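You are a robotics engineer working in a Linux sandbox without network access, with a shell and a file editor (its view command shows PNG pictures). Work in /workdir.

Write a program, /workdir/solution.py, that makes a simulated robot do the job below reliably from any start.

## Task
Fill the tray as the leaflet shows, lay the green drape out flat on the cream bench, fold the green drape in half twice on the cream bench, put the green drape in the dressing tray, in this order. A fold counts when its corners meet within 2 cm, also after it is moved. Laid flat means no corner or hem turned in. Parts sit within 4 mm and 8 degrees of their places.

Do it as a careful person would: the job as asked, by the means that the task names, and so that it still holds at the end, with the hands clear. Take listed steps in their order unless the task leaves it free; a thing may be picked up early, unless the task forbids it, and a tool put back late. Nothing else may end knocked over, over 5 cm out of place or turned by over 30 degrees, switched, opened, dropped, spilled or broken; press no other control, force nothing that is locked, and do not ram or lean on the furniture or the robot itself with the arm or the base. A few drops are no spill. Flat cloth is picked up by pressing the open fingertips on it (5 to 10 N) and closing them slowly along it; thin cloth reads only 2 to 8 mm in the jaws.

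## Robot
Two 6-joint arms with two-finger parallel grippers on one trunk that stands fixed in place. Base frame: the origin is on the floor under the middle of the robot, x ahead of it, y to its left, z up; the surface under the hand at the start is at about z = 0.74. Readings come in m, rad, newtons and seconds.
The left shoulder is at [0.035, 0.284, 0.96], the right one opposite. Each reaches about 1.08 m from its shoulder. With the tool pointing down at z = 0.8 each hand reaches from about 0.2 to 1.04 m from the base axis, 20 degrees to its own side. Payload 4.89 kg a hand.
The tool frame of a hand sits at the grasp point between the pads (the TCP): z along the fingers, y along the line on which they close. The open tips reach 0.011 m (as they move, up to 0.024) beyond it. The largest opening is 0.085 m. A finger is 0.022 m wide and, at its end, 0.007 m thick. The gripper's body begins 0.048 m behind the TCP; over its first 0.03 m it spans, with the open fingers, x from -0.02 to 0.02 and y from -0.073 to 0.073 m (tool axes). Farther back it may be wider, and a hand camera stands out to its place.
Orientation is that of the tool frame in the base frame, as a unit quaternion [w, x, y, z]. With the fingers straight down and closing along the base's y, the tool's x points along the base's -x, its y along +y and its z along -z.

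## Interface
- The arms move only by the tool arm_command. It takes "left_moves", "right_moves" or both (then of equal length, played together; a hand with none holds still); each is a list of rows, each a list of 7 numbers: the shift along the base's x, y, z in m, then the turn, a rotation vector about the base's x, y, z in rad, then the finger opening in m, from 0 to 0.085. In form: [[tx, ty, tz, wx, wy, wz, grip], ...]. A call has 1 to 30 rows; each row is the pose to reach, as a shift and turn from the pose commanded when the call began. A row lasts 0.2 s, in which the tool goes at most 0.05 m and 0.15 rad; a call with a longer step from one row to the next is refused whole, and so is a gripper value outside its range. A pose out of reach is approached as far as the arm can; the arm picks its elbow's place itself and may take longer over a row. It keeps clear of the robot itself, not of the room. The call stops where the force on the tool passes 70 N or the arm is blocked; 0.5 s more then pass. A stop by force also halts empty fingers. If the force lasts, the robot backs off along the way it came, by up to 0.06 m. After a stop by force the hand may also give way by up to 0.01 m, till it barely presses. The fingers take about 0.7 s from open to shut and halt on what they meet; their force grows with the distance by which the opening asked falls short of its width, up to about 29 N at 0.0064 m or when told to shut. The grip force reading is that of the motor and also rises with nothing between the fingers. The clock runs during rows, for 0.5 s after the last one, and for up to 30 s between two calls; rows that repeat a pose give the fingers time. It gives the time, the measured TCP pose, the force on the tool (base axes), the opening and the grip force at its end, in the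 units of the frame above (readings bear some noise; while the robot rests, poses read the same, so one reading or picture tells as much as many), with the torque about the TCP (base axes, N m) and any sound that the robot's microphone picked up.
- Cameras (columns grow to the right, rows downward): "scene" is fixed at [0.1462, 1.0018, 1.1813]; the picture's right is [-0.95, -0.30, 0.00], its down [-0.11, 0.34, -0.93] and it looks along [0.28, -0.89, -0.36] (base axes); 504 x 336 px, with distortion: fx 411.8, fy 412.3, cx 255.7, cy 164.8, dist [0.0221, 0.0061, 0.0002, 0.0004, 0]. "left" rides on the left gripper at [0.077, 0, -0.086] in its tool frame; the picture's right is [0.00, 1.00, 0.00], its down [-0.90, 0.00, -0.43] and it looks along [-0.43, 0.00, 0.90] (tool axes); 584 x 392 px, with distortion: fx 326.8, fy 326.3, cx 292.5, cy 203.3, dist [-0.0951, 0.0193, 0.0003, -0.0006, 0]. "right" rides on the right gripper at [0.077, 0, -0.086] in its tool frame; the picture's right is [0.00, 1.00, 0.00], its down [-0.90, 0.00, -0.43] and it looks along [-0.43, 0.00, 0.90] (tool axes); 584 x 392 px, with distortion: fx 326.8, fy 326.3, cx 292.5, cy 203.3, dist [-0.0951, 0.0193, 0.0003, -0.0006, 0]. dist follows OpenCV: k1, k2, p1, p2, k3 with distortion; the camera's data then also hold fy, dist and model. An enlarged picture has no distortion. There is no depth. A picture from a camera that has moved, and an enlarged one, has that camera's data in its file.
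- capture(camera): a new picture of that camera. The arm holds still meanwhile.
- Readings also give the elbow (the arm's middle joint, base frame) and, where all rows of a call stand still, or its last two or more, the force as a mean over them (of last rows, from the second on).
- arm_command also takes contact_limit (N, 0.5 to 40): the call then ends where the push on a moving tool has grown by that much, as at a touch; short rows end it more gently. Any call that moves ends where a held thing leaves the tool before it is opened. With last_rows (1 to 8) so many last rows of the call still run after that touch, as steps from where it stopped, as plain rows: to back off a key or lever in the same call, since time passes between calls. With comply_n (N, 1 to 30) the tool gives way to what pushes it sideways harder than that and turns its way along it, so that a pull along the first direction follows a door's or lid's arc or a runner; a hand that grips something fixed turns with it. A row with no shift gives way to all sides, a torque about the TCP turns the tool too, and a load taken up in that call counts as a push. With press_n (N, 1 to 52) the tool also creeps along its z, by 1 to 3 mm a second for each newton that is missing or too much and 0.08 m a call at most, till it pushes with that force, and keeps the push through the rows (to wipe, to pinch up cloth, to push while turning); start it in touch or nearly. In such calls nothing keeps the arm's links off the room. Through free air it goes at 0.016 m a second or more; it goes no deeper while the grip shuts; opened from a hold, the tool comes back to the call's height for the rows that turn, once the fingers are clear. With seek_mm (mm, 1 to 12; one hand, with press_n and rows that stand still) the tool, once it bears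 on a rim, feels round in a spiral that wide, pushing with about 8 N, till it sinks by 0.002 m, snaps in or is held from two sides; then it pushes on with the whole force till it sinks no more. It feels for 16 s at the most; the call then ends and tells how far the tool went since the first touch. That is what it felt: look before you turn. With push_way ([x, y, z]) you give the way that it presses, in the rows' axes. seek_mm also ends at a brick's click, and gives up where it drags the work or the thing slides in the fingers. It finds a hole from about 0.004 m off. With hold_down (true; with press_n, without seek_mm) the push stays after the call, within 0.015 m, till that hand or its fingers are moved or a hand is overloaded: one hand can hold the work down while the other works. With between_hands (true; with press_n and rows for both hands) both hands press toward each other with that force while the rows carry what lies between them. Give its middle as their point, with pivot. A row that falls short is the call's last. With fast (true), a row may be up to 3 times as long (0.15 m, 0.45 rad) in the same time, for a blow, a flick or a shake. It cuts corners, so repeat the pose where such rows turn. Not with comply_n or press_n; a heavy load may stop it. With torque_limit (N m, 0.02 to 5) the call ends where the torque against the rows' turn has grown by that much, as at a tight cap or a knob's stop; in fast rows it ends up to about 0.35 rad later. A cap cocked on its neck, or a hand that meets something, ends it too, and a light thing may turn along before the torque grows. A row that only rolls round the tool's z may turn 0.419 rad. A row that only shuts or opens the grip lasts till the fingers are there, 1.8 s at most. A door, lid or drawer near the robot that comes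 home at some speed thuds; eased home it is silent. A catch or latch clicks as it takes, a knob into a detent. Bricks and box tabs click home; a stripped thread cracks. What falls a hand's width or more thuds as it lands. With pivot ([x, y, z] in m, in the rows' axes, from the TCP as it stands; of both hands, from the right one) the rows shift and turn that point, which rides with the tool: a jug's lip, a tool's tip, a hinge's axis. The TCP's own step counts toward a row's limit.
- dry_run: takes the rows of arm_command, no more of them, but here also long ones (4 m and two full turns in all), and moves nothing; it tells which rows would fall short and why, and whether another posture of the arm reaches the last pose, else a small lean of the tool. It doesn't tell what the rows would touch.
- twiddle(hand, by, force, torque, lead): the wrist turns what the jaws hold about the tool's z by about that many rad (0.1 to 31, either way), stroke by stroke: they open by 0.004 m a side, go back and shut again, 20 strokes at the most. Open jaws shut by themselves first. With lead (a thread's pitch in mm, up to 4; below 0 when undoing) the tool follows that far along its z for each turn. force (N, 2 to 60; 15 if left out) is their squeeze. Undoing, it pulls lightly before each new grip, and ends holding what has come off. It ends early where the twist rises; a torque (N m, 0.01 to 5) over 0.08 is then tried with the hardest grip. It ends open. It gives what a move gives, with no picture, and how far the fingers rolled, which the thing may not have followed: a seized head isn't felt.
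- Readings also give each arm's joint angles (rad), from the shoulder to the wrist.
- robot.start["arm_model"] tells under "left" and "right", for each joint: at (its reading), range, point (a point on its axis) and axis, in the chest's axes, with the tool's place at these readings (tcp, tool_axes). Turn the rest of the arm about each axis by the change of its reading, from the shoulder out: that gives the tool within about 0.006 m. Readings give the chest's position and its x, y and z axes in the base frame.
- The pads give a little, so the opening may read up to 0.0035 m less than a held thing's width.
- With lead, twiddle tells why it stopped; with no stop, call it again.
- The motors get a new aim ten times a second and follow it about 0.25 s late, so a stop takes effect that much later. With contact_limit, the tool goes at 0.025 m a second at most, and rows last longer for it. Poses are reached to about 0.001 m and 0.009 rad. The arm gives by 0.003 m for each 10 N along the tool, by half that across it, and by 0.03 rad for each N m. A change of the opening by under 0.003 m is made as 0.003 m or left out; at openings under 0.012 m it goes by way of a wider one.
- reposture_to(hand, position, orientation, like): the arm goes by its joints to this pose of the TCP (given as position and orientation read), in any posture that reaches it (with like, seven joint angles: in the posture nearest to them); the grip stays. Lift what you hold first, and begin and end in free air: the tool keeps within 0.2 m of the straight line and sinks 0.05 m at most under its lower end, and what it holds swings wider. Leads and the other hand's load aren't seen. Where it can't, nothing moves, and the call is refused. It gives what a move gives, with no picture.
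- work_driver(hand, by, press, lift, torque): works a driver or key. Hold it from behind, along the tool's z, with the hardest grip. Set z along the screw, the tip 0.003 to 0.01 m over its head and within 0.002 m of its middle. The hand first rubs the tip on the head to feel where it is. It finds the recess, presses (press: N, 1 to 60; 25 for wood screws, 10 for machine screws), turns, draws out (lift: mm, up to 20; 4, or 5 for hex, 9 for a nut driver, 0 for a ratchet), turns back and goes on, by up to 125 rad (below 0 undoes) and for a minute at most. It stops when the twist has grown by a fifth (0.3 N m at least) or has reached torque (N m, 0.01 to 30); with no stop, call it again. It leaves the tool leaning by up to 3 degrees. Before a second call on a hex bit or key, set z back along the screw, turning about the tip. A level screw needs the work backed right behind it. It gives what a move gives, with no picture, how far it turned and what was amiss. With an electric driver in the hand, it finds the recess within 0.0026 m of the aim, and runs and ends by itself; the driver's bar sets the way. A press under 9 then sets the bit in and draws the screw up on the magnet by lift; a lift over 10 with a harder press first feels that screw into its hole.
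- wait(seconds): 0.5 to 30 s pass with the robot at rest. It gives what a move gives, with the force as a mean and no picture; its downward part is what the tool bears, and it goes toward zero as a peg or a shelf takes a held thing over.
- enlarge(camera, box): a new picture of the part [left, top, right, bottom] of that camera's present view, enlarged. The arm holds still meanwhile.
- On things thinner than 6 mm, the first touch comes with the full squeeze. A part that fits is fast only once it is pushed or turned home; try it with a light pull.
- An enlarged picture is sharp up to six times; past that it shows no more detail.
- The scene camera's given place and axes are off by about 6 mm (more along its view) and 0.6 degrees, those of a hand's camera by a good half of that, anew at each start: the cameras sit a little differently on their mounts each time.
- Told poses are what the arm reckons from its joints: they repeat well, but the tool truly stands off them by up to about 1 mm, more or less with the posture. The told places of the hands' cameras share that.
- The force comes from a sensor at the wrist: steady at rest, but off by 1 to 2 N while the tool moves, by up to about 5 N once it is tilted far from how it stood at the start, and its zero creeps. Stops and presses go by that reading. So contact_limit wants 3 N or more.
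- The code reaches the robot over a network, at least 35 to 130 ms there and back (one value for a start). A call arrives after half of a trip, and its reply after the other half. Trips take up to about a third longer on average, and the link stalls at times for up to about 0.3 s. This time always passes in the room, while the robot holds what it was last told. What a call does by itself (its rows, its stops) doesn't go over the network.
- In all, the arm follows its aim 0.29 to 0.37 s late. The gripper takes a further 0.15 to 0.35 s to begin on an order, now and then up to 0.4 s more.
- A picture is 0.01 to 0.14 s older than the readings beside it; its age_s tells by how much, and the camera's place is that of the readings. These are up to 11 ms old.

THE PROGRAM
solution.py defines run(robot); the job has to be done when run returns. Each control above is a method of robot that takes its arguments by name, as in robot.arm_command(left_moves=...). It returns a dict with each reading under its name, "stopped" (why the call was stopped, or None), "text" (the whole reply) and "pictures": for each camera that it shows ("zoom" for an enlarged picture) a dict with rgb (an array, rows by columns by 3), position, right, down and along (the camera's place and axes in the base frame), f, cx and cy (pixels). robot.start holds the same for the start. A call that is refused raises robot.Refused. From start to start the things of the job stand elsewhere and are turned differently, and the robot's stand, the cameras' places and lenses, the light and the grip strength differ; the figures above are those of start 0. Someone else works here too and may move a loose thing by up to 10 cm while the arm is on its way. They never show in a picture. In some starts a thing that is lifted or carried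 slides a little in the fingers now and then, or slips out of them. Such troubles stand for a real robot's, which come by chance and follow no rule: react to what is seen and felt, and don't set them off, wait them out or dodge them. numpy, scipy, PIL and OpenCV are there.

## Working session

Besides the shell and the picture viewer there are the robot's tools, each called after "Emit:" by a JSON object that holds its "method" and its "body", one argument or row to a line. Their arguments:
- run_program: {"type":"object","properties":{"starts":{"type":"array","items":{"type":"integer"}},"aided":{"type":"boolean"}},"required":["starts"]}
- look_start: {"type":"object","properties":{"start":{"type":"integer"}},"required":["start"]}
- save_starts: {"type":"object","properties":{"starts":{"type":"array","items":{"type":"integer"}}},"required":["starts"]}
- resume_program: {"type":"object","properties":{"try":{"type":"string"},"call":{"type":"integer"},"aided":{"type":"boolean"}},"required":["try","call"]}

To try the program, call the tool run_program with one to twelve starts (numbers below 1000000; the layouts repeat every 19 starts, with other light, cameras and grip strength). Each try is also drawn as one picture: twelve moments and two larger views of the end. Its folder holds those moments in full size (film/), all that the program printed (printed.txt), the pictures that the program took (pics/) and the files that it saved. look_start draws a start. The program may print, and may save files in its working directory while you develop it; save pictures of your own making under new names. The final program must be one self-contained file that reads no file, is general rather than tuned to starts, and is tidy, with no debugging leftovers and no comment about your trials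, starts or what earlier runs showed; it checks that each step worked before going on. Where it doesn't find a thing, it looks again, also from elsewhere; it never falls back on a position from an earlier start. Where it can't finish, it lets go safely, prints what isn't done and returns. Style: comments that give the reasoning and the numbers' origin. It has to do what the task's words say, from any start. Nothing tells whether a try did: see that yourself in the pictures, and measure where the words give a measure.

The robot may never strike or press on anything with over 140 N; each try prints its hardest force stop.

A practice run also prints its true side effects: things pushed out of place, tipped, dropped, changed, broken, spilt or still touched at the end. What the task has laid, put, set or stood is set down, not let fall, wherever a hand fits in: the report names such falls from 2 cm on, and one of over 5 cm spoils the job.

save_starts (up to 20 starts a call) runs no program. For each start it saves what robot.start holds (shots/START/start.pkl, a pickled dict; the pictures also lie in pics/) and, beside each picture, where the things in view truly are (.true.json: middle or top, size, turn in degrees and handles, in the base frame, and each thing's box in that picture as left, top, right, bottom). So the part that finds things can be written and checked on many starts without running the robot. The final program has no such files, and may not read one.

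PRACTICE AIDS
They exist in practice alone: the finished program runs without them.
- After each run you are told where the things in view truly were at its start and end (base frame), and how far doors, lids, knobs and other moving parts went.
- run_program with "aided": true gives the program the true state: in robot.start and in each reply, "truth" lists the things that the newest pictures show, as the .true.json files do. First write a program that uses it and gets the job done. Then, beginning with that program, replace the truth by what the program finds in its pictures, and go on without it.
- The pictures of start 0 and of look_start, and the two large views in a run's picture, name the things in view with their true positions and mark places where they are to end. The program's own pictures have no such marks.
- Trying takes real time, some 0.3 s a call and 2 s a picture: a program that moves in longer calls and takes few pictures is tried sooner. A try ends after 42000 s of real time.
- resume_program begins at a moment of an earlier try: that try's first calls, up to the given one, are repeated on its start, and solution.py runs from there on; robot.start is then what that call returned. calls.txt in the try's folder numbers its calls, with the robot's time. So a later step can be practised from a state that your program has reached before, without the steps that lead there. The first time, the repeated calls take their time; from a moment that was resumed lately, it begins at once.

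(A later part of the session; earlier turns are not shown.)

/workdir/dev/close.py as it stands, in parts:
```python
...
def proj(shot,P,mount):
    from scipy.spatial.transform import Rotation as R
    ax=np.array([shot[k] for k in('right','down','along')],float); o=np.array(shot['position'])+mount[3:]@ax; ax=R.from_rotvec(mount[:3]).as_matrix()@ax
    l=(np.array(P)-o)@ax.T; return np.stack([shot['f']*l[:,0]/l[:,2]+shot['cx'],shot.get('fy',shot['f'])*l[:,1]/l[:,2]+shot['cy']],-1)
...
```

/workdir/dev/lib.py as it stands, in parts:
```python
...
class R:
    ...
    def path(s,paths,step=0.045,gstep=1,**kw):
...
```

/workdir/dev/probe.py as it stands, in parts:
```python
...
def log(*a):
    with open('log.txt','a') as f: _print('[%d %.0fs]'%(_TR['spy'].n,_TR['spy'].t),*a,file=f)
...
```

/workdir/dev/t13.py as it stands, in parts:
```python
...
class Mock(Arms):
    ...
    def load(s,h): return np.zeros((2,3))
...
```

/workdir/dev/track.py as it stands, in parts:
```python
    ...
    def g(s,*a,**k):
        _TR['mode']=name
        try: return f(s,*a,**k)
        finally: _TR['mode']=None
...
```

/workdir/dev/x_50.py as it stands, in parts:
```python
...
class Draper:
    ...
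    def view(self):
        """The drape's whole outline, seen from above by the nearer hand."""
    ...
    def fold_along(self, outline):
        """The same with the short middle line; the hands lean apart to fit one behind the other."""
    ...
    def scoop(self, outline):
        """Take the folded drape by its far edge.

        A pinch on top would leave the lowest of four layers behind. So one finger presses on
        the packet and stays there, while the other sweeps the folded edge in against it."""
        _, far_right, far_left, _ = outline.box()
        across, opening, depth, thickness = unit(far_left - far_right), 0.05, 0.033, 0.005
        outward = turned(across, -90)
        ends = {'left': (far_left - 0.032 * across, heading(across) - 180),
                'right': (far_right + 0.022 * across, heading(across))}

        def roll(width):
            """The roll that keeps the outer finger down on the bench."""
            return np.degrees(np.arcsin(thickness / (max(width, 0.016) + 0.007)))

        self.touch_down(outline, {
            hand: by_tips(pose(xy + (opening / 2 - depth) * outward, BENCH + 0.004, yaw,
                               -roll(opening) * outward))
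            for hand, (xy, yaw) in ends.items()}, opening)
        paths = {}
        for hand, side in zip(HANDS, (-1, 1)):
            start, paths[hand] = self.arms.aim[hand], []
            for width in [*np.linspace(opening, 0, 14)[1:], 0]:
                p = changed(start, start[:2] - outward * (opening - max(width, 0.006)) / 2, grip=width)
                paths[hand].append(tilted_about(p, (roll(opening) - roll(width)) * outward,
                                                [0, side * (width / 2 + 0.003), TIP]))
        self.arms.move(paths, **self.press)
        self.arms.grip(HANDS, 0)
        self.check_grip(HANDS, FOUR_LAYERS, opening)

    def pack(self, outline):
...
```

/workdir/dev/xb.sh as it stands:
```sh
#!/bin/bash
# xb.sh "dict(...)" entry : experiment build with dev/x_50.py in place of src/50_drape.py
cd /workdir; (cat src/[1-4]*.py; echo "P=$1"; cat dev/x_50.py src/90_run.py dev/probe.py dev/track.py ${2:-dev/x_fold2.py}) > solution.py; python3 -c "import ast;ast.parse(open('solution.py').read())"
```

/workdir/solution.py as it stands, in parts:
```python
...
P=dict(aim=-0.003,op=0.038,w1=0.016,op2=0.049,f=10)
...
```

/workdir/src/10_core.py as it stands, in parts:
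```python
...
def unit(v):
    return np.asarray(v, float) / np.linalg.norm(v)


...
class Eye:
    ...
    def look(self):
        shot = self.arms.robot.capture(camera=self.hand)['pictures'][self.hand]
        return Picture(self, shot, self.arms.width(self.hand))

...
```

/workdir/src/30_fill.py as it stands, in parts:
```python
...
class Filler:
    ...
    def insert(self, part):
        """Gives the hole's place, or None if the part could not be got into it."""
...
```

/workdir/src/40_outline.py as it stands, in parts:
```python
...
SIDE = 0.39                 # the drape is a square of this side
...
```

```bash
cd /workdir; cat src/40_outline.py; diff src/50_drape.py dev/x_50.py; cat dev/x_fold2.py dev/track.py dev/probe.py dev/tk.py
```

```text
# ---------------------------------------------------------------- seeing the drape

SIDE = 0.39                 # the drape is a square of this side
CLOTH = BENCH + 0.002

# `ahead` and `behind` are the straight edges that leave a corner anticlockwise and clockwise,
# as vectors; `blunt` is how far the cloth falls short of the point where they would meet.
Corner = namedtuple('Corner', 'index xy angle blunt ahead behind')


def is_green(patch):
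    return (patch.tint[..., 0] < -0.23) & (patch.tint[..., 1] < 0.3) & patch.seen


def fit_line(points):
    middle = points.mean(0)
    return middle, np.linalg.svd(points - middle, full_matrices=False)[2][0]


def crossing(a, b):
    along = np.linalg.lstsq(np.array([a[1], -b[1]]).T, b[0] - a[0], rcond=None)[0]
    return a[0] + along[0] * a[1]


class Outline:
    """The drape's border as seen from above, anticlockwise, with a point every 2 mm."""

    STEP = 0.002

    def __init__(self, patch):
        mask = cv2.morphologyEx(is_green(patch).astype(np.uint8), cv2.MORPH_OPEN, np.ones((3, 3)))
        blobs = patch.outlines(mask)
        self.area = cv2.contourArea(blobs[0].astype(np.float32)) if blobs else 0
        if self.area < 0.008:
            raise Snag('the drape is not to be seen')
        self.patch = patch
        raw = gaussian_filter1d(blobs[0], 1.5, axis=0, mode='wrap')
        raw = np.vstack([raw, raw[:1]])
        length = np.r_[0, np.cumsum(distance(raw[1:], raw[:-1]))]
        steps = np.arange(0, length[-1], self.STEP)
        self.points = np.stack([np.interp(steps, length, raw[:, k]) for k in (0, 1)], -1)
        view = cv2.erode(patch.seen.astype(np.uint8), np.ones((7, 7)), borderValue=0)
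        self.whole = bool(view[patch.index(blobs[0])].all())
        moments = cv2.moments(self.points.astype(np.float32))
        self.middle = np.array([moments['m10'], moments['m01']]) / moments['m00']

    def at(self, i):
        return self.points[np.asarray(i) % len(self.points)]

    def straight(self, i, sense):
        """For how many points the border runs on straight from point i. Hems are a bit wavy."""
        for count in range(8, len(self.points) // 2):
            run = self.at(i + sense * np.arange(2, count + 1))
            off = off_segment(run, run[0], run[-1])
            if off.max() > 0.002 + 0.015 * count * self.STEP:
                tail = max(count - 16, 0)
                return 2 + tail + int(off[tail:].argmax()) if off.argmax() >= tail else count
        return len(self.points) // 2

    def corners(self):
        """All the places where the border turns by roughly a right angle."""
        index = np.arange(len(self.points))
        turn = wrapped(heading((self.at(index + 12) - self.points).T)
                       - heading((self.points - self.at(index - 12)).T))
        found = []
        for i in index[(turn > 55) & (turn == maximum_filter1d(turn, 21, mode='wrap'))]:
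            counts = {sense: self.straight(i, sense) for sense in (1, -1)}
            lines = [fit_line(self.at(i + sense * np.arange(3, np.clip(count, 10, 28))))
                     for sense, count in counts.items()]
            xy = crossing(*lines)
            if distance(xy, self.points[i]) < 0.02:
                angle = (heading(lines[1][0] - xy) - heading(lines[0][0] - xy)) % 360
                found.append(Corner(i, xy, angle, distance(self.points, xy).min(),
                                    *[self.at(i + s * count) - xy for s, count in counts.items()]))
        return found

    def nearest(self, xy):
        return int(distance(self.points, xy).argmin())

    def inward(self, i, reach=20):
        """The way into the cloth at point i; at a corner, its bisector."""
        return turned(unit(self.at(i + reach) - self.at(i - reach)), 90)

    def roughness(self, xy):
        """How much the shade varies around a place: little where the cloth lies smooth."""
        shade = np.log(self.patch.rgb[..., 1] + 4)[distance(self.patch.xy, xy) < 0.02]
        return shade.std()

    def box(self):
        """The corners of the four-sided figure that fits the border, from near right on."""
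        rough = cv2.boxPoints(cv2.minAreaRect(self.points.astype(np.float32))).astype(float)
        rough = np.array(sorted(rough, key=lambda xy: heading(xy - rough.mean(0))))
        lines = []
        for a, b in zip(rough, np.roll(rough, -1, 0)):
            near = self.points[off_segment(self.points, a + (b - a) * 0.2, b - (b - a) * 0.2) < 0.025]
            if len(near) < 10:
                return rough
            lines.append(fit_line(near))
        return np.array([crossing(lines[i - 1], lines[i]) for i in range(4)])

    def tips(self):
        """The cloth's own corners, in the same order. Hems bulge, so they differ from the box's."""
        box = self.box()
        return np.array([self.points[np.argmax(self.points @ (xy - box.mean(0)))] for xy in box])

    def middle_line(self, *corners):
        """From the middle between the first two of these corners to that between the other two."""
        a, b = self.tips()[list(corners)].reshape(2, 2, 2).mean(1)
        line = a, unit(b - a)
        return [crossing(line, fit_line(self.points[distance(self.points, self.at(self.nearest(xy))) < 0.03]))
                for xy in (a, b)]

    def shear(self):
        """How far the near side is shifted to the left of the far side."""
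        near_right, far_right, far_left, near_left = self.tips()
        across = unit(far_left + near_left - far_right - near_right)
        return (near_right + near_left - far_right - far_left) @ across / 2

    def sides(self):
        """The lengths of the right, far, left and near side."""
        box = self.box()
        return distance(box, np.roll(box, -1, 0))

    def flaw(self):
        """How far the border and its four-sided figure stray from each other, at the most."""
        box = self.box()
        stray = np.min([off_segment(self.points, box[i - 1], box[i]) for i in range(4)], 0)
        return max(stray.max(), *(distance(self.points, corner).min() for corner in box))

    def is_box(self, depth, width, flaw):
        """Whether it is a neat rectangle; depth (along x) and width are each (least, most)."""
        sides = self.sides()
        return (depth[0] < sides[::2].min() and sides[::2].max() < depth[1]
                and width[0] < sides[1::2].min() and sides[1::2].max() < width[1] and self.flaw() < flaw)


def is_square(corner):
    return abs(corner.angle - 90) < 22 and corner.blunt < 0.007


def bisector(corner):
    return unit(unit(corner.ahead) + unit(corner.behind))


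def ranked(outline, corners):
    """True corners of the cloth first: they are square, sharp, straight-edged and smooth.

    Of these, one that points to the near right is the easiest to take."""
    def doubt(c):
        shorter = min(np.linalg.norm(c.ahead), np.linalg.norm(c.behind), 0.06)
        return (abs(c.angle - 90) / 20 + c.blunt / 0.002 - shorter / 0.04
                + outline.roughness(c.xy + 0.03 * bisector(c)) / 0.1 - 1.5 * bisector(c) @ toward(45))
    return sorted(corners, key=doubt)
375c375
<         near = near + 0.0015 * turned(along, 90)    # the right half ends outside in the bend
---
>         near = near + P['aim'] * turned(along, 90)    # the right half ends outside in the bend
380c380,392
<                 self.pinch(outline, targets, 0.048, TWO_LAYERS, force=10)
---
>                 self.touch_down(outline, targets, P['op'], P['f'])
>                 self.arms.grip(HANDS, P['w1'], rows=6, **self.press)
>                 _corners(self,'fold_along shut')
>                 self.arms.move({h: [changed(self.arms.aim[h], rise=0.005), changed(self.arms.aim[h], rise=0.005, grip=P['op2'])] for h in HANDS})
>                 self.arms.move({h: [self.arms.aim[h]] * 5 for h in HANDS}, **self.press)
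>                 _corners(self,'fold_along shut')
>                 self.arms.grip(HANDS, 0, rows=12, **self.press)
>                 self.arms.grip(HANDS, 0)
>                 self.check_grip(HANDS, (0.001, 0.03), 0.05)
>                 W=[]
>                 for dz,n in ((0.009,6),(0.015,4)):
>                     self.arms.move({h: [changed(self.arms.aim[h], rise=dz)] for h in HANDS}, step=dz/n*1.01); W.append([mm(self.arms.width(h)) for h in HANDS])
>                 log('PARAM lift',W)


def _run(robot):
    bench = Bench(robot)
    bench.tray=Tray(np.array([0.7252,-0.2243]),-0.71); bench.front=0.449
    bench.eyes['right'].mount=np.r_[np.radians([0.06,-0.25,-0.47]),np.array([3.4,-1.5,-11.0])/1000]
    bench.eyes['left'].mount=np.r_[np.radians([-0.12,-0.17,-0.03]),np.array([2.0,-1.3,-0.3])/1000]
    bench.eyes['right'].learn_cast(bench.eyes['right'].look_from((0.5,-0.33),1.3))
    d = Draper(bench); d.stage='halved'
    log('PARAM',P)
    d.fold_along(d.view())
    _corners(d,'fold_along free')
    if P.get("pack"):
        d.pack(d.view()); _corners(d,'pack free')


# ---- dev: follow the true corners through folds and packing; take close-ups
import pickle as _pk
def _corners(s,tag):
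    if not _TR.get('aided'): return
    for h in HANDS:
        _TR['last']=[]; s.bench.eyes[h].look()
        if _dr(): break
    else:
        s.arms.robot.capture(camera='scene')
    d=_dr(); log('TRACK',tag,d and d['own_corners'],[mm(s.arms.width(h)) for h in HANDS],[at_tips(s.arms.aim[h])[:3].round(4).tolist() for h in HANDS])
def _mode(name):
    f=getattr(Draper,name)
    def g(s,*a,**k):
        _TR['mode']=name
        try: return f(s,*a,**k)
        finally: _TR['mode']=None
    setattr(Draper,name,g)
for _n in ('fold_across','fold_along','pack'): _mode(_n)
_on=lambda:_TR.get('mode')
_wrap(Draper,'level',lambda s,r,*a:_on() and _corners(s,_on()+' down'))
_wrap(Draper,'check_grip',None,lambda s,*a:_on() and _corners(s,_on()+' shut'))
_wrap(Draper,'hang',lambda s,r,*a:_on() and _corners(s,_on()+' hung'))
_wrap(Draper,'release',None,lambda s,*a:_on() and _corners(s,_on()+' laid'))
def _closeups(s,o):
    if s.stage not in ('quartered','packed') or o.area>.3*SIDE**2: return
    eye=s.bench.eyes['right']; s.bench.park('left'); box=o.box(); out=[]; c=box[0]; z=BENCH+.008
    def zoom(pic,xy,half):
        u=pic.pixels(xy,z); k=half*pic.shot['f']/np.linalg.norm(np.append(xy,z)-pic.shot['position'])
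        b=[max(0,int(u[0]-1.5*k)),max(0,int(u[1]-k)),min(584,int(u[0]+1.5*k)),min(392,int(u[1]+k))]
        return s.arms.robot.enlarge(camera='right',box=b)['pictures']['zoom']
    for name,xy,h,yaw,pitch in (('top',box.mean(0)-[.01,0],.29,0,-22),('near',c+[.0,0],.2,0,-10),('diag',c-.09*toward(55),.15,55,10)):
        try: pic=eye.look_from(xy,BENCH+h,yaw,pitch)
        except Snag as e: log('closeup',e); continue
        out.append((name,pic.shot,zoom(pic,c+.015,.045)))
    _pk.dump(dict(stage=s.stage,views=out,truth=_dr(),mount=eye.mount,tint=eye.bench_tint,box=box,tray=s.bench.tray.middle,front=s.bench.front),open('close%02d.pkl'%_TR['n'],'wb'))
_wrap(Draper,'view',_closeups)


# ================= dev probe (not part of the final program)
import time as _time
_T0=_time.time(); _TR={}
def _truth(name): return [t for t in _TR.get('last',[]) if name in t['name']]
def _safe(f,*a,**k):
    try: f(*a,**k)
    except Exception as e: log('probe error',repr(e))
def _wrap(cls,name,after=None,before=None):
    f=getattr(cls,name)
    def g(self,*a,**k):
        if before: _safe(before,self,*a,**k)
        r=f(self,*a,**k)
        if after: _safe(after,self,r,*a,**k)
        return r
    setattr(cls,name,g)
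class _Spy:
    def __init__(s,r): s._r=r; s.n=0; s.start=r.start; s.Refused=r.Refused; _TR['last']=r.start.get('truth',[]); _TR['spy']=s; s.t=0
    def __getattr__(s,k):
        f=getattr(s._r,k)
        def g(**a):
            o=f(**a); s.n+=1; s.t=o.get('time',s.t)
            if k=='capture' and 'truth' in o: _TR['last']=o['truth']
            if k=='arm_command' and o['stopped'] and 'as much as' not in o['stopped']: log('STOP',o['stopped'][:110],o['left_grip_width'],o['right_grip_width'])
            if k=='arm_command' and 'out of reach' in o['text']: log('SHORT',[l[:230] for l in o['text'].split('\n') if 'out of reach' in l])
            if k=='arm_command' and 'press_n' in a: _TR.setdefault('press',[]).append([(h[0],round(o[h+'_ft_force'][2],1),round(o[h+'_position'][2]*1000-740,1),round(o[h+'_grip_width']*1000,1)) for h in HANDS if h+'_moves' in a])
            if k=='dry_run' and 'short' in o['text']: log('dry',o['text'][:130])
            return o
        return g
def log(*a):
    with open('log.txt','a') as f: _print('[%d %.0fs]'%(_TR['spy'].n,_TR['spy'].t),*a,file=f)
_print=print
def print(*a): log('>>',*a)
_run=run
def run(robot):
    try: _run(_Spy(robot))
    except Exception as e:
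        import traceback; log(traceback.format_exc()); _print('CRASH',repr(e)[:100])
    finally: log('END t',_TR['spy'].t,'real',int(_time.time()-_T0))
mm=lambda v:np.round(np.array(v,float)*1000,1).tolist()
def _near(name,xy):
    T=_truth(name.split()[1 if 'pot' in name else 0]); return min(T,key=lambda t:distance(t['centre'][:2],xy)) if T else None
def _a(s,r): log('tray',s.tray.middle.round(4),round(s.tray.yaw,2),'front',round(s.front,3),'mount',np.degrees(s.eyes['right'].mount[:3]).round(2),mm(s.eyes['right'].mount[3:]))
_wrap(Bench,'get_bearings',_a)
def _a(s,r,part,xy):
    p=np.array(s.arms.state['right_position']); t=_near(part.name,p[:2]); log('picked',part.name,'err',t and mm(p[:2]-t['centre'][:2]),s.arms.width('right'),'yaw',s.arms.aim['right'][3].round())
_wrap(Filler,'pick',_a)
_wrap(Filler,'lower',lambda s,r,part,xy,g:log('lowered',mm(r),'off',mm(s.arms.state['right_position'][:2]-xy),'vs tray',mm(xy-s.bench.tray.at(part.hole))))
def _a(s,r,pic,part,hole):
    t=_near(part.name,hole); log('seated',r,t and (mm(t['centre'][:2]-hole),t['centre'][2],t['tilt']))
_wrap(Filler,'seated',_a)
def _dr():
    t=_truth('green drape'); return t[0] if t else None
def _pairs(c):
    c=np.array(c); D=sorted(distance(c[i],c[j]) for i in range(4) for j in range(i)); return [int(d*1000) for d in D]
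def _a(s,o):
    d=_dr(); _TR['n']=_TR.get('n',0)+1; f=s.bench.front; y=s.bench.tray.middle[1]
    im=o.patch.rgb[:,:,::-1].astype(np.uint8).copy()
    if s.stage in ('kite','open'):
        for pr in s.pairs(o)[:1]:
            for i,col in zip(pr,((0,255,255),(255,255,0))): cv2.circle(im,tuple(int(v) for v in o.patch.index(o.at(i))[::-1]),9,col,2)
    import pickle; pickle.dump(dict(rgb=o.patch.rgb.astype(np.uint8),seen=o.patch.seen,low=o.patch.low,tint=s.bench.eyes['left'].bench_tint,front=f,tray=s.bench.tray.middle,truth=d),open('top%02d.pkl'%_TR['n'],'wb'))
    im=cv2.resize(im[30:600,(0 if o.middle[1]<y+.2 else 390):][::-1,::-1][:,-730:],None,fx=.5,fy=.5,interpolation=cv2.INTER_AREA)
    y0=y-.25+(0 if o.middle[1]<y+.2 else .39)+.73
    if d:
        for k,c in enumerate(d['own_corners']):
            q=(int((y0-c[1])*500),int((f+.52-c[0])*500)); cv2.circle(im,q,1,(0,0,255),-1); cv2.putText(im,str(k),(q[0]+3,q[1]-3),0,0.4,(0,0,255))
    cv2.imwrite('top%02d_%d.png'%(_TR['n'],_TR['spy'].n),im)
    log('VIEW',_TR['n'],s.stage,'area %.2f'%(o.area/SIDE**2),'sides',[int(v*1000) for v in o.sides()],'flaw',int(o.flaw()*1000),'shear',round(o.shear()*1000,1),d and ('open',d['lies_open'],'dist',_pairs(d['own_corners'])))
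_wrap(Draper,'view',_a)
_wrap(Draper,'learn_left_camera',lambda s,r:log('left mount',np.degrees(s.bench.eyes['left'].mount[:3]).round(2),mm(s.bench.eyes['left'].mount[3:])))
def _b(s,hands,least,op):
    log('pinch',s.stage,{h:(mm(s.arms.width(h)),int(s.arms.aim[h][YAW]),s.arms.aim[h][TILT].round().tolist()) for h in hands}); log('   press',_TR.pop('press',None))
_wrap(Draper,'check_grip',None,_b)
def _b(s,hung,*a):
    if not _TR.get('aided') or hung['left'][2]>1.05: return
    [s.bench.eyes[h].look() for h in HANDS]; d=_dr(); log('hung',[mm(s.arms.width(h)) for h in HANDS],'span',mm(hung['left'][1]-hung['right'][1]),d and d['own_corners'])
_wrap(Draper,'draw_on',None,_b)
_wrap(Bench,'__init__',lambda s,r,robot:_TR.update(aided='truth' in robot.start))

_wrap(Draper,'clearance',lambda s,r,f:log('clearance',mm(r),_dr() and mm(min(c[2] for c in _dr()['own_corners'])-BENCH)))
def _a(s,r,t,*a):
    if not r: log('  not possible',{h:(None if q is None else q[:6].round(2).tolist()) for h,q in t.items()})
_wrap(Draper,'possible',_a)

# tk.py glob : compact tracking of corners, ordered T1 B1 B2 T2
import glob,re,sys,ast,numpy as np
f=lambda v:' '.join('(%d,%d)'%tuple(np.round(x*1000)) for x in v)
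for d in sorted([d for p in sys.argv[1].split(',') for d in glob.glob(f'/workdir/runs/{p}')]):
    print('==',d[14:]); order=None
    for l in open(d+'/log.txt'):
        if 'PARAM' in l or 'END' in l or 'Error' in l or 'Snag' in l: print(' ',l.strip()[:110])
        if 'STOP' in l: print('  STOP',l.strip()[-14:])
        m=re.search(r'TRACK (\w+) (\w+) (\[\[.*?\]\]) (\[.*?\]) (\[\[.*\]\])',l)
        if not m or m[1]=='fold_across': continue
        c=np.array(ast.literal_eval(m[3])); w=m[4].replace(' ',''); tips=np.array(ast.literal_eval(m[5]))
        if m[1]=='fold_along' and m[2]=='down':
            o=np.argsort(-c[:,1]); order=sorted(o[:2],key=lambda i:-c[i,2])+sorted(o[2:],key=lambda i:c[i,2]); c0=c[order]
            print('  aim-T %.1f aim-B %.1f'%(1000*(tips[1,1]-c0[[0,3],1].mean()),1000*(tips[1,1]-c0[[1,2],1].mean())),'z',np.round(c0[:,2]*1000-740).astype(int)); continue
        if order is None: continue
        c=c[order]; D=max(np.linalg.norm(a-b) for a in c for b in c)*1000
        if m[1]=='fold_along' and m[2]=='shut': print('  shut',w,'take-up',np.round((c-c0)[:,1]*[-1e3,-1e3,1e3,1e3]).astype(int))
        elif m[2]=='hung': print('  %s hung'%m[1][:4],w,'(z,y)',f((c-c[0])[1:,[2,1]]),'drop %d'%(1000*(tips[1,2]-c[0,2])))
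        else: print('  %s %s'%(m[1][:4],m[2]),w,f((c-c[0])[1:,:2]),'D %d'%D)
```

```bash
cd /workdir; sed -i 's/changed(self.arms.aim\[h\], rise=0.005), changed(self.arms.aim\[h\], rise=0.005, grip=P\[.op2.\])/changed(self.arms.aim[h], rise=P["up"]), changed(self.arms.aim[h], rise=P["up"], grip=P["op2"])/' dev/x_50.py; sed -n 378,398p dev/x_50.py; grep PARAM runs/047_start89/log.txt; dev/xb.sh "dict(aim=.0055,op=.038,w1=.016,op2=.049,f=10,up=.007,pack=1)"; python3 dev/tk.py '047*'
```

```text
                       'right': self.pinch_pose('right', near + 0.016 * along, heading(along), pitch)}
            if self.possible(targets, *figures):
                self.touch_down(outline, targets, P['op'], P['f'])
                self.arms.grip(HANDS, P['w1'], rows=6, **self.press)
                _corners(self,'fold_along shut')
                self.arms.move({h: [changed(self.arms.aim[h], rise=P["up"]), changed(self.arms.aim[h], rise=P["up"], grip=P["op2"])] for h in HANDS})
                self.arms.move({h: [self.arms.aim[h]] * 5 for h in HANDS}, **self.press)
                _corners(self,'fold_along shut')
                self.arms.grip(HANDS, 0, rows=12, **self.press)
                self.arms.grip(HANDS, 0)
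                self.check_grip(HANDS, (0.001, 0.03), 0.05)
                W=[]
                for dz,n in ((0.009,6),(0.015,4)):
                    self.arms.move({h: [changed(self.arms.aim[h], rise=dz)] for h in HANDS}, step=dz/n*1.01); W.append([mm(self.arms.width(h)) for h in HANDS])
                log('PARAM lift',W)
                self.draw_on(self.hang(*figures), self.bench.front + 0.22, 0.014)
                self.stage = 'quartered'
                return
        self.spread(outline)

    def scoop(self, outline):
[2 534s] PARAM {'aim': -0.003, 'op': 0.038, 'w1': 0.016, 'op2': 0.049, 'f': 10}
[26 567s] PARAM lift [[4.4, 6.4], [4.4, 4.8]]
== 047_start89
  [2 534s] PARAM {'aim': -0.003, 'op': 0.038, 'w1': 0.016, 'op2': 0.049, 'f': 10}
  aim-T 0.6 aim-B -3.4 z [2 1 1 2]
  shut [16.4,16.4] take-up [8 9 8 9]
  shut [50.0,50.0] take-up [ 8  8 -4 -4]
  shut [4.4,7.6] take-up [25 26 15 16]
  [26 567s] PARAM lift [[4.4, 6.4], [4.4, 4.8]]
  fold hung [4.4,4.4] (z,y) (-9,5) (-10,0) (-5,-7) drop 173
  fold laid [4.4,4.4] (0,1) (2,0) (7,-5) D 9
  fold free [50.4,50.4] (-1,2) (1,1) (6,-4) D 9
  [35 580s] END t 579.5 real 500
```

Emit:
{"method": "resume_program", "body": {
  "try": "032_start89",
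  "call": 282,
  "aided": true
}}

```text
start 89: the program ran to its end; ended at 636 s after 68 calls; force stops 0; side effects: none; picture: runs/048_start89/film.png
truly, at the start (base frame, m): steel gallipot middle [0.59, 0.136, 0.76], turned -71.0 degrees; steel gallipot middle [0.524, -0.213, 0.76], turned -111.0 degrees; small iodine vial middle [0.541, -0.072, 0.779], turned 180.0 degrees; small spirit vial middle [0.606, -0.468, 0.779], turned 3.0 degrees; capped suture tube middle [0.52, -0.414, 0.778], turned 144.0 degrees; green drape middle [0.741, 0.296, 0.759], its own corners [[0.703, 0.31, 0.741], [0.649, 0.202, 0.741], [0.809, 0.31, 0.741], [0.792, 0.441, 0.741]], 25% lying open; cream bench top [0.823, 0.021, 0.74], turned -90.0 degrees; dressing tray top [0.723, -0.164, 0.744], turned -90.0 degrees; dressing tray middle [0.723, -0.224, 0.751], turned -90.0 degrees
truly, at the end (base frame, m): steel gallipot middle [0.714, -0.336, 0.764], turned -74.0 degrees; steel gallipot middle [0.634, -0.336, 0.764], turned -110.0 degrees; small iodine vial middle [0.805, -0.329, 0.783], turned 180.0 degrees; small spirit vial middle [0.805, -0.389, 0.783], turned -58.0 degrees; capped suture tube middle [0.676, -0.396, 0.782], turned 144.0 degrees; green drape middle [0.722, -0.16, 0.747], its own corners [[0.618, -0.246, 0.746], [0.631, -0.254, 0.752], [0.628, -0.253, 0.745], [0.621, -0.248, 0.745]], 26% lying open; cream bench top [0.823, 0.021, 0.74], turned -90.0 degrees; dressing tray top [0.723, -0.164, 0.744], turned -90.0 degrees; dressing tray middle [0.723, -0.224, 0.751], turned -90.0 degrees; leaflet middle [0.995, -0.088, 0.873], turned -89.0 degrees
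```

```bash
cd /workdir; python3 dev/tk.py '048*'; ls runs | tail -3
```

```text
== 048_start89
  [2 534s] PARAM {'aim': 0.0055, 'op': 0.038, 'w1': 0.016, 'op2': 0.049, 'f': 10, 'up': 0.007, 'pack': 1}
  aim-T 7.9 aim-B 4.4 z [2 1 1 2]
  shut [16.4,17.2] take-up [ 4  4 12 12]
  shut [50.0,50.0] take-up [-3 -3 11 11]
  shut [4.0,6.8] take-up [15 15 21 21]
  [26 570s] PARAM lift [[4.0, 4.0], [4.0, 4.0]]
  fold hung [4.0,4.4] (z,y) (-12,12) (-12,13) (-3,1) drop 172
  fold laid [4.4,4.4] (-1,2) (0,7) (11,-2) D 14
  fold free [50.4,50.4] (-1,2) (0,7) (10,-2) D 13
  pack down [50.8,50.4] (-1,2) (0,7) (10,-2) D 13
  pack shut [7.2,7.2] (-6,3) (-5,8) (5,-1) D 13
  pack hung [4.8,4.4] (z,y) (-18,9) (-17,8) (-12,3) drop 166
  pack laid [4.8,4.4] (-14,8) (-11,6) (-4,1) D 17
  pack free [60.0,60.4] (-13,8) (-10,6) (-3,1) D 16
  [68 635s] END t 635.4 real 1128
046_start89
047_start89
048_start89
```

```bash
cd /workdir; grep -E "TRACK|VIEW|press" runs/048_start89/log.txt | cut -c1-260; ls runs/048_start89 runs/048_start89/film; ls runs/048_start89/pics | tail -30; tail -40 runs/048_start89/calls.txt | cut -c1-100
```

```text
[5 537s] VIEW 1 halved area 0.49 sides [193, 381, 191, 393] flaw 8 shear -0.7 ('open', 0.5, 'dist', [5, 5, 391, 393, 396, 398])
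[16 551s] TRACK fold_along down [[0.486, 0.441, 0.741], [0.484, 0.436, 0.742], [0.486, 0.045, 0.742], [0.491, 0.047, 0.741]] [37.6, 38.0] [[0.6472, 0.2437, 0.7401], [0.5077, 0.2484, 0.7419]]
[18 555s] TRACK fold_along shut [[0.49, 0.437, 0.741], [0.488, 0.432, 0.742], [0.481, 0.057, 0.742], [0.486, 0.059, 0.741]] [16.4, 17.2] [[0.6477, 0.2435, 0.7416], [0.5082, 0.2484, 0.7435]]
[21 558s] TRACK fold_along shut [[0.494, 0.444, 0.741], [0.491, 0.439, 0.742], [0.481, 0.056, 0.742], [0.486, 0.058, 0.741]] [50.0, 50.0] [[0.647, 0.2438, 0.7392], [0.5077, 0.2487, 0.7401]]
[24 566s] TRACK fold_along shut [[0.505, 0.426, 0.741], [0.501, 0.421, 0.743], [0.491, 0.066, 0.742], [0.496, 0.068, 0.741]] [4.0, 6.8] [[0.6472, 0.2426, 0.7425], [0.5078, 0.2496, 0.7442]]
[24 566s]    press [[('l', 13.2, 25.9, 29.6), ('r', 11.4, 26.6, 38.4)], [('l', 8.9, 25.2, 37.6), ('r', 9.8, 26.7, 38.0)], [('l', 10.7, 24.9, 37.6), ('r', 9.5, 26.7, 38.0)], [('l', 10.9, 26.4, 16.4), ('r', 11.0, 28.3, 17.2)], [('l', 11.5, 24.0, 50.0), ('r', 9.8
[28 574s] TRACK fold_along hung [[0.422, 0.069, 0.789], [0.421, 0.057, 0.801], [0.435, 0.058, 0.798], [0.426, 0.07, 0.789]] [4.0, 4.4] [[0.424, 0.2097, 0.975], [0.425, 0.0709, 0.9738]]
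[32 578s] TRACK fold_along laid [[0.501, 0.051, 0.743], [0.502, 0.049, 0.745], [0.513, 0.047, 0.741], [0.502, 0.056, 0.741]] [4.4, 4.4] [[0.669, 0.2097, 0.754], [0.669, 0.0707, 0.754]]
[35 582s] TRACK fold_along free [[0.501, 0.051, 0.743], [0.502, 0.049, 0.744], [0.512, 0.047, 0.741], [0.502, 0.056, 0.741]] [50.4, 50.4] [[0.669, 0.2097, 0.824], [0.669, 0.0707, 0.824]]
[39 590s] VIEW 2 quartered area 0.25 sides [196, 190, 199, 194] flaw 3 shear 4.3 ('open', 0.26, 'dist', [2, 5, 7, 10, 11, 13])
[58 612s] TRACK pack down [[0.501, 0.051, 0.743], [0.502, 0.049, 0.744], [0.512, 0.047, 0.741], [0.502, 0.056, 0.741]] [50.8, 50.4] [[0.6975, 0.2038, 0.7392], [0.6918, 0.0661, 0.7406]]
[61 621s] TRACK pack shut [[0.497, 0.053, 0.742], [0.503, 0.05, 0.747], [0.508, 0.049, 0.741], [0.498, 0.058, 0.741]] [7.2, 7.2] [[0.6759, 0.2028, 0.7451], [0.6704, 0.067, 0.7449]]
[61 621s]    press [[('l', 3.5, 23.2, 50.4), ('r', 4.0, 23.8, 50.0)], [('l', 6.0, 23.0, 50.4), ('r', 6.6, 23.5, 50.4)], [('l', 8.3, 22.2, 50.8), ('r', 7.3, 23.5, 50.4)], [('l', 8.3, 27.7, 7.2), ('r', 8.9, 27.3, 7.2)]]
[63 625s] TRACK pack hung [[0.56, -0.251, 0.787], [0.557, -0.26, 0.805], [0.574, -0.257, 0.793], [0.562, -0.252, 0.788]] [4.8, 4.4] [[0.5697, -0.0956, 0.9709], [0.5701, -0.2327, 0.9715]]
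[65 631s] TRACK pack laid [[0.618, -0.246, 0.746], [0.632, -0.254, 0.752], [0.628, -0.253, 0.745], [0.621, -0.248, 0.745]] [4.8, 4.4] [[0.7959, -0.0963, 0.758], [0.7959, -0.2323, 0.758]]
[68 635s] TRACK pack free [[0.618, -0.246, 0.746], [0.631, -0.254, 0.752], [0.628, -0.253, 0.745], [0.621, -0.248, 0.745]] [60.0, 60.4] [[0.7966, -0.0968, 0.8278], [0.7959, -0.2323, 0.828]]
runs/048_start89:
calls.txt
close02.pkl
film
film.png
log.txt
pics
printed.txt
solution.py
top01.pkl
top01_5.png
top02.pkl
top02_39.png

runs/048_start89/film:
00_532s.png
01_532s.png
02_565s.png
03_565s.png
04_565s.png
05_596s.png
06_596s.png
07_631s.png
08_631s.png
09_631s.png
10_636s.png
11_636s.png
364_left.json
364_left.png
368_left.json
368_left.png
372_right.json
372_right.png
373_zoom.json
373_zoom.png
375_right.json
375_right.png
376_zoom.json
376_zoom.png
378_right.json
378_right.png
379_zoom.json
379_zoom.png
381_left.json
381_left.png
382_right.json
382_right.png
388_left.json
388_left.png
391_left.json
391_left.png
393_left.json
393_left.png
396_left.json
396_left.png
399_left.json
399_left.png
311 574.2 s capture
312 574.2 s capture
313 578.4 s arm_command
314 578.4 s capture
315 581.4 s arm_command
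316 582.5 s arm_command
317 582.6 s capture
318 583.5 s arm_command
319 586.6 s arm_command
320 589.7 s arm_command
321 589.8 s capture
322 592.7 s arm_command
323 595.9 s arm_command
324 595.9 s capture
325 596.2 s enlarge
326 597.9 s arm_command
327 598.0 s capture
328 598.0 s enlarge
329 600.5 s arm_command
330 600.6 s capture
331 600.6 s enlarge
332 604.2 s arm_command
333 604.3 s capture
334 604.3 s capture
335 606.7 s arm_command
336 608.4 s arm_command
337 609.5 s arm_command
338 610.5 s arm_command
339 611.8 s arm_command
340 611.9 s capture
341 620.2 s arm_command
342 621.1 s arm_command
343 621.2 s capture
344 625.3 s arm_command
345 625.5 s capture
346 630.6 s arm_command
347 630.6 s capture
348 634.3 s arm_command
349 635.4 s arm_command
350 635.5 s capture
```

```bash
cd /workdir; cat dev/mont.py; python3 dev/mont.py out/a.png 3 1 runs/048_start89/pics/{382_right,388_left,391_left,393_left,396_left,399_left}.png
```

```text
import sys, cv2, numpy as np
def mont(files, out, cols=3, scale=1.0, labels=None):
    ims=[cv2.imread(f) if isinstance(f,str) else f for f in files]
    h=max(i.shape[0] for i in ims); w=max(i.shape[1] for i in ims)
    rows=(len(ims)+cols-1)//cols
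    M=np.zeros((rows*h,cols*w,3),np.uint8)
    for k,i in enumerate(ims):
        i=i.copy()
        lab=labels[k] if labels else (files[k][-32:] if isinstance(files[k],str) else str(k))
        cv2.putText(i,lab,(3,14),0,0.45,(0,0,0),3); cv2.putText(i,lab,(3,14),0,0.45,(255,255,255),1)
        M[k//cols*h:k//cols*h+i.shape[0],k%cols*w:k%cols*w+i.shape[1]]=i
    if scale!=1: M=cv2.resize(M,None,fx=scale,fy=scale,interpolation=cv2.INTER_AREA if scale<1 else cv2.INTER_CUBIC)
    cv2.imwrite(out,M)
if __name__=='__main__':
    mont(sys.argv[4:],sys.argv[1],int(sys.argv[2]),float(sys.argv[3]))
```

View /workdir/out/a.png

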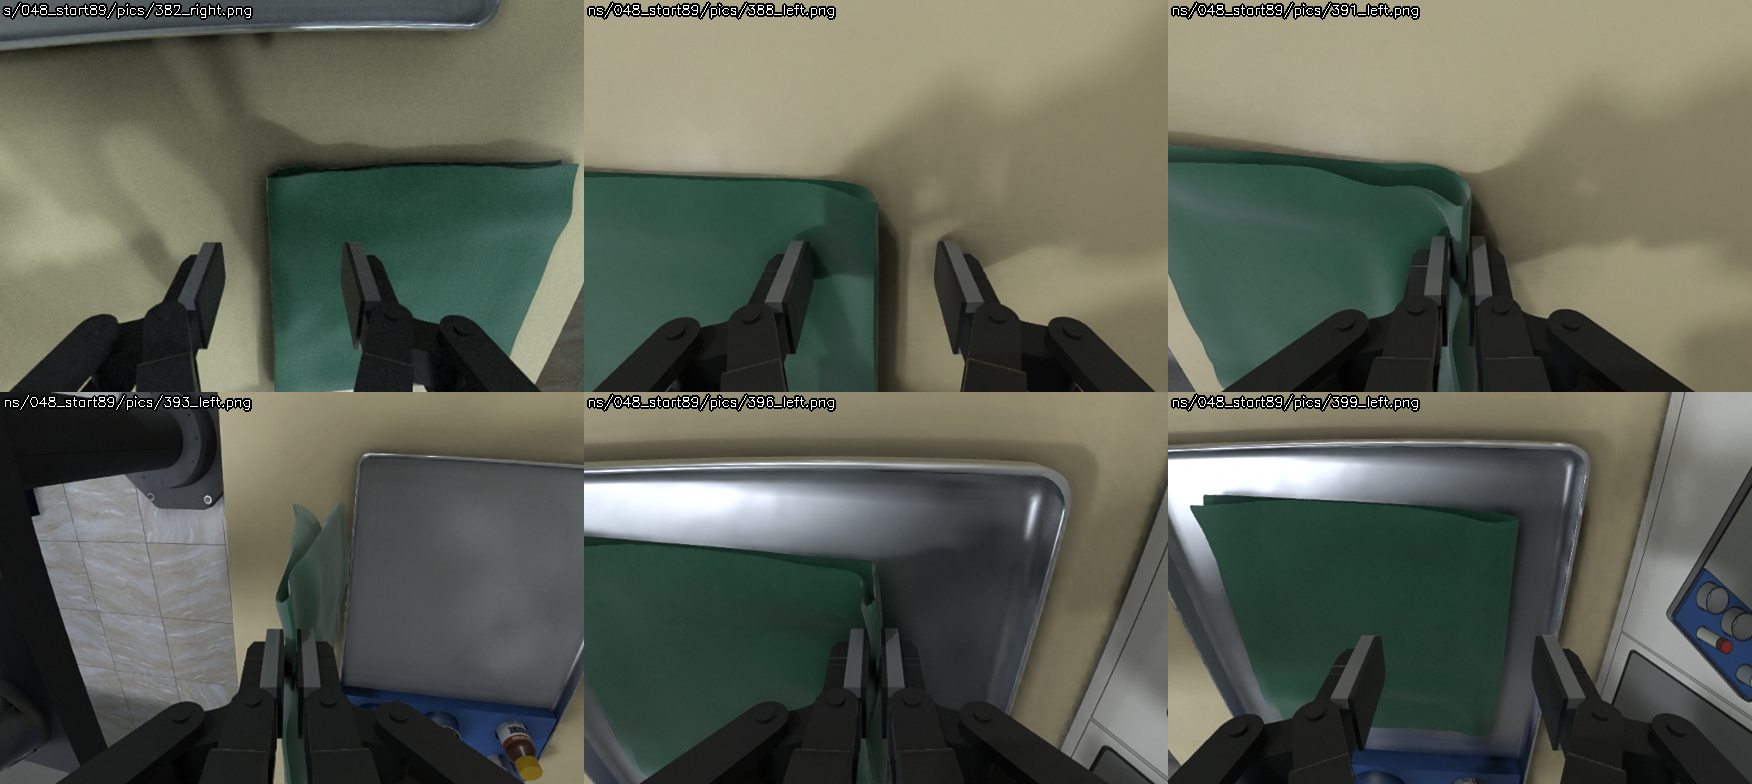

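```bash
cd /workdir; cat dev/close.py; ls runs/*/close*.pkl
```

```text
# close.py out glob... : montage of close-ups with the true corners marked
import sys,glob,pickle,numpy as np,cv2
def proj(shot,P,mount):
    from scipy.spatial.transform import Rotation as R
    ax=np.array([shot[k] for k in('right','down','along')],float); o=np.array(shot['position'])+mount[3:]@ax; ax=R.from_rotvec(mount[:3]).as_matrix()@ax
    l=(np.array(P)-o)@ax.T; return np.stack([shot['f']*l[:,0]/l[:,2]+shot['cx'],shot.get('fy',shot['f'])*l[:,1]/l[:,2]+shot['cy']],-1)
if __name__=='__main__':
    which=sys.argv[1].split(','); rows=[]
    for f in sum([sorted(glob.glob(g)) for g in sys.argv[2:]],[]):
        D=pickle.load(open(f,'rb')); row=[]
        for name,full,z in D['views']:
            for w in which:
                if w.rstrip('F')!=name: continue
                s=full if w.endswith('F') else z
                im=s['rgb'][:,:,::-1].astype(float); im=np.clip(im*150/np.percentile(im[...,1],30),0,255).astype(np.uint8).copy()
                k=480/im.shape[1]; im=cv2.resize(im,(480,int(im.shape[0]*k)),interpolation=cv2.INTER_AREA); im=np.vstack([im,np.zeros((400,480,3),np.uint8)])[:322].copy()
                if D['truth']:
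                    c=np.array(D['truth']['own_corners'])
                    for q,h in zip(proj(s,c,D['mount'])*k,c[:,2]): cv2.circle(im,tuple(int(v) for v in q),2,(0,0,255),-1)
                cv2.putText(im,f[5:8]+' '+f.split('start')[1].replace('/close',':')[:-4]+' '+D['stage'][:4],(3,14),0,.5,(255,0,255)); row.append(im)
        rows.append(np.hstack(row))
    n=max(1,3//len(which))
    while len(rows)%n: rows.append(rows[0]*0)
    cv2.imwrite('out/a.png',np.vstack([np.hstack(rows[i:i+n]) for i in range(0,len(rows),n)]))
runs/033_start89/close02.pkl
runs/033_start89/close03.pkl
runs/042_start89/close02.pkl
runs/048_start89/close02.pkl
```

```bash
cd /workdir; cat > dev/c2.py <<'E'
# c2.py glob... : contrast-stretched green channel of the zooms
import sys,glob,pickle,numpy as np,cv2
sys.path.insert(0,'dev'); from close import proj
rows=[]
for f in sum([sorted(glob.glob(g)) for g in sys.argv[1:]],[]):
    D=pickle.load(open(f,'rb')); row=[]
    for name,full,z in D['views']:
        rgb=cv2.GaussianBlur(z['rgb'].astype(np.float32),(0,0),1.5); g=np.log(rgb[...,1]+4); m=np.log(rgb[...,0]+4)-g<-.3
        lo,hi=np.percentile(g[m],[3,97]); mid=np.median(g[m]); im=np.clip((g-mid)/.35*128+128,0,255).astype(np.uint8); im=cv2.cvtColor(im,cv2.COLOR_GRAY2BGR)
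        k=480/im.shape[1]; im=cv2.resize(im,(480,int(im.shape[0]*k)),interpolation=cv2.INTER_AREA); im=np.vstack([im,np.zeros((400,480,3),np.uint8)])[:322].copy()
        c=np.array(D['truth']['own_corners'])
        for q in proj(z,c,D['mount'])*k: cv2.circle(im,tuple(int(v) for v in q),2,(0,0,255),-1)
        row.append(im)
    rows.append(np.hstack(row))
cv2.imwrite('out/a.png',np.vstack(rows))
E
python3 dev/c2.py 'runs/*/close*.pkl'
```

```text
(no output)
```

View /workdir/out/a.png

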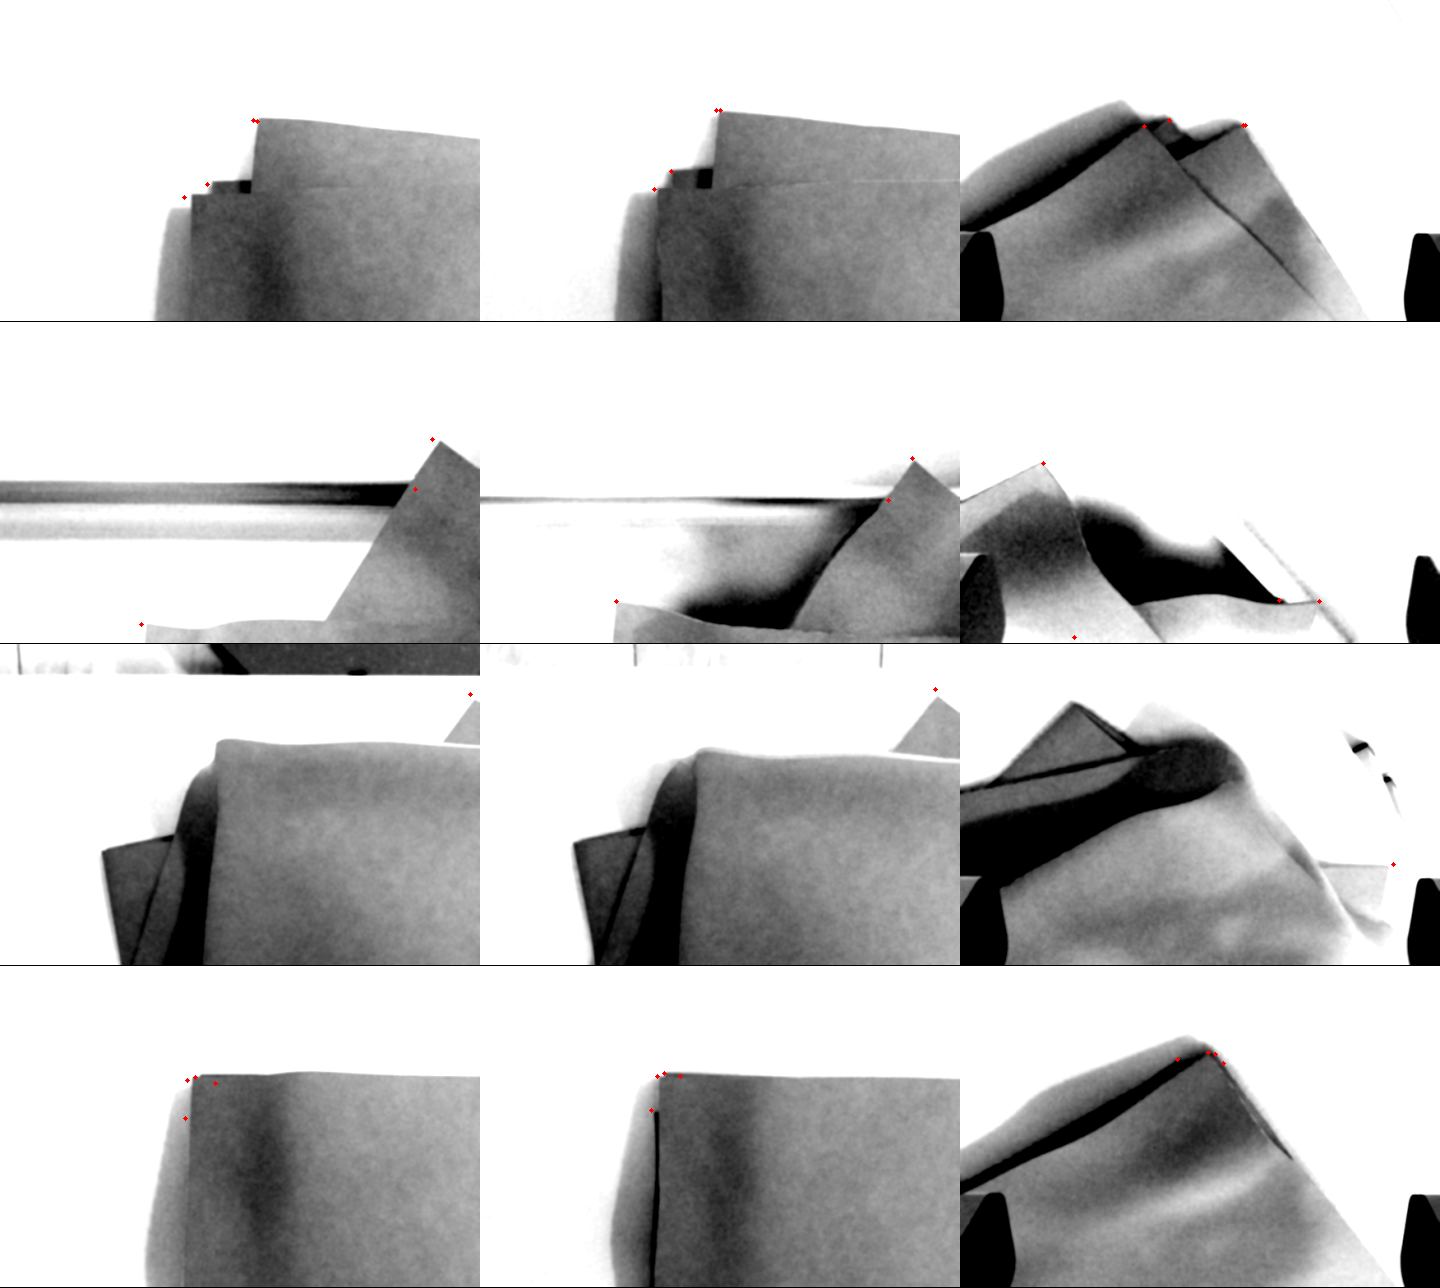

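```bash
cd /workdir; python3 - <<'E'
s=open('dev/x_50.py').read()
s=s.replace("across, opening, depth, thickness = unit(far_left - far_right), 0.05, 0.033, 0.005","across, opening, depth, thickness = unit(far_left - far_right), 0.05, P.get('depth',0.033), 0.005")
s=s.replace("far_right + 0.022 * across","far_right + P.get('inset',0.022) * across")
s=s.replace("return np.degrees(np.arcsin(thickness / (max(width, 0.016) + 0.007)))","return np.degrees(np.arcsin((thickness - P.get('lift',0)*np.clip((depth-0.001-width)/0.009,0,1)) / (max(width, 0.016) + 0.007)))")
s=s.replace("for hand, (xy, yaw) in ends.items()}, opening)","for hand, (xy, yaw) in ends.items()}, opening, P.get('pf',8))")
open('dev/x_50.py','w').write(s)
f=open('dev/x_fold2.py').read()
f=f.replace("d.stage='halved'","d.stage='quartered'").replace("""    d.fold_along(d.view())
    _corners(d,'fold_along free')
    if P.get("pack"):
        d.pack(d.view()); _corners(d,'pack free')""","""    d.pack(d.view()); _corners(d,'pack free')""")
f=f.replace("def _run(robot):","""_c0=_corners
def _corners(s,tag):
    _c0(s,tag)
    if tag[5:] in ('shut','hung','laid','free'): s.bench.eyes['right'].look()
def _run(robot):""")
open('dev/x_pack.py','w').write(f)
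t=open('dev/track.py').read()
t=t.replace("if s.stage not in ('quartered','packed') or o.area>.3*SIDE**2: return","if s.stage not in ('quartered','packed') or o.area>.3*SIDE**2 or globals().get('P',{}).get('noclose'): return")
open('dev/track.py','w').write(t)
k=open('dev/tk.py').read()
k=k.replace("        if order is None: continue\n","        if order is None and m[2]=='down': order=[1,0,3,2]\n        if order is None: continue\n")
open('dev/tk.py','w').write(k)
E
cat dev/x_pack.py; dev/xb.sh "dict(pf=14,lift=.006,noclose=1)" dev/x_pack.py
```

```text
_c0=_corners
def _corners(s,tag):
    _c0(s,tag)
    if tag[5:] in ('shut','hung','laid','free'): s.bench.eyes['right'].look()
def _run(robot):
    bench = Bench(robot)
    bench.tray=Tray(np.array([0.7252,-0.2243]),-0.71); bench.front=0.449
    bench.eyes['right'].mount=np.r_[np.radians([0.06,-0.25,-0.47]),np.array([3.4,-1.5,-11.0])/1000]
    bench.eyes['left'].mount=np.r_[np.radians([-0.12,-0.17,-0.03]),np.array([2.0,-1.3,-0.3])/1000]
    bench.eyes['right'].learn_cast(bench.eyes['right'].look_from((0.5,-0.33),1.3))
    d = Draper(bench); d.stage='quartered'
    log('PARAM',P)
    d.pack(d.view()); _corners(d,'pack free')
```

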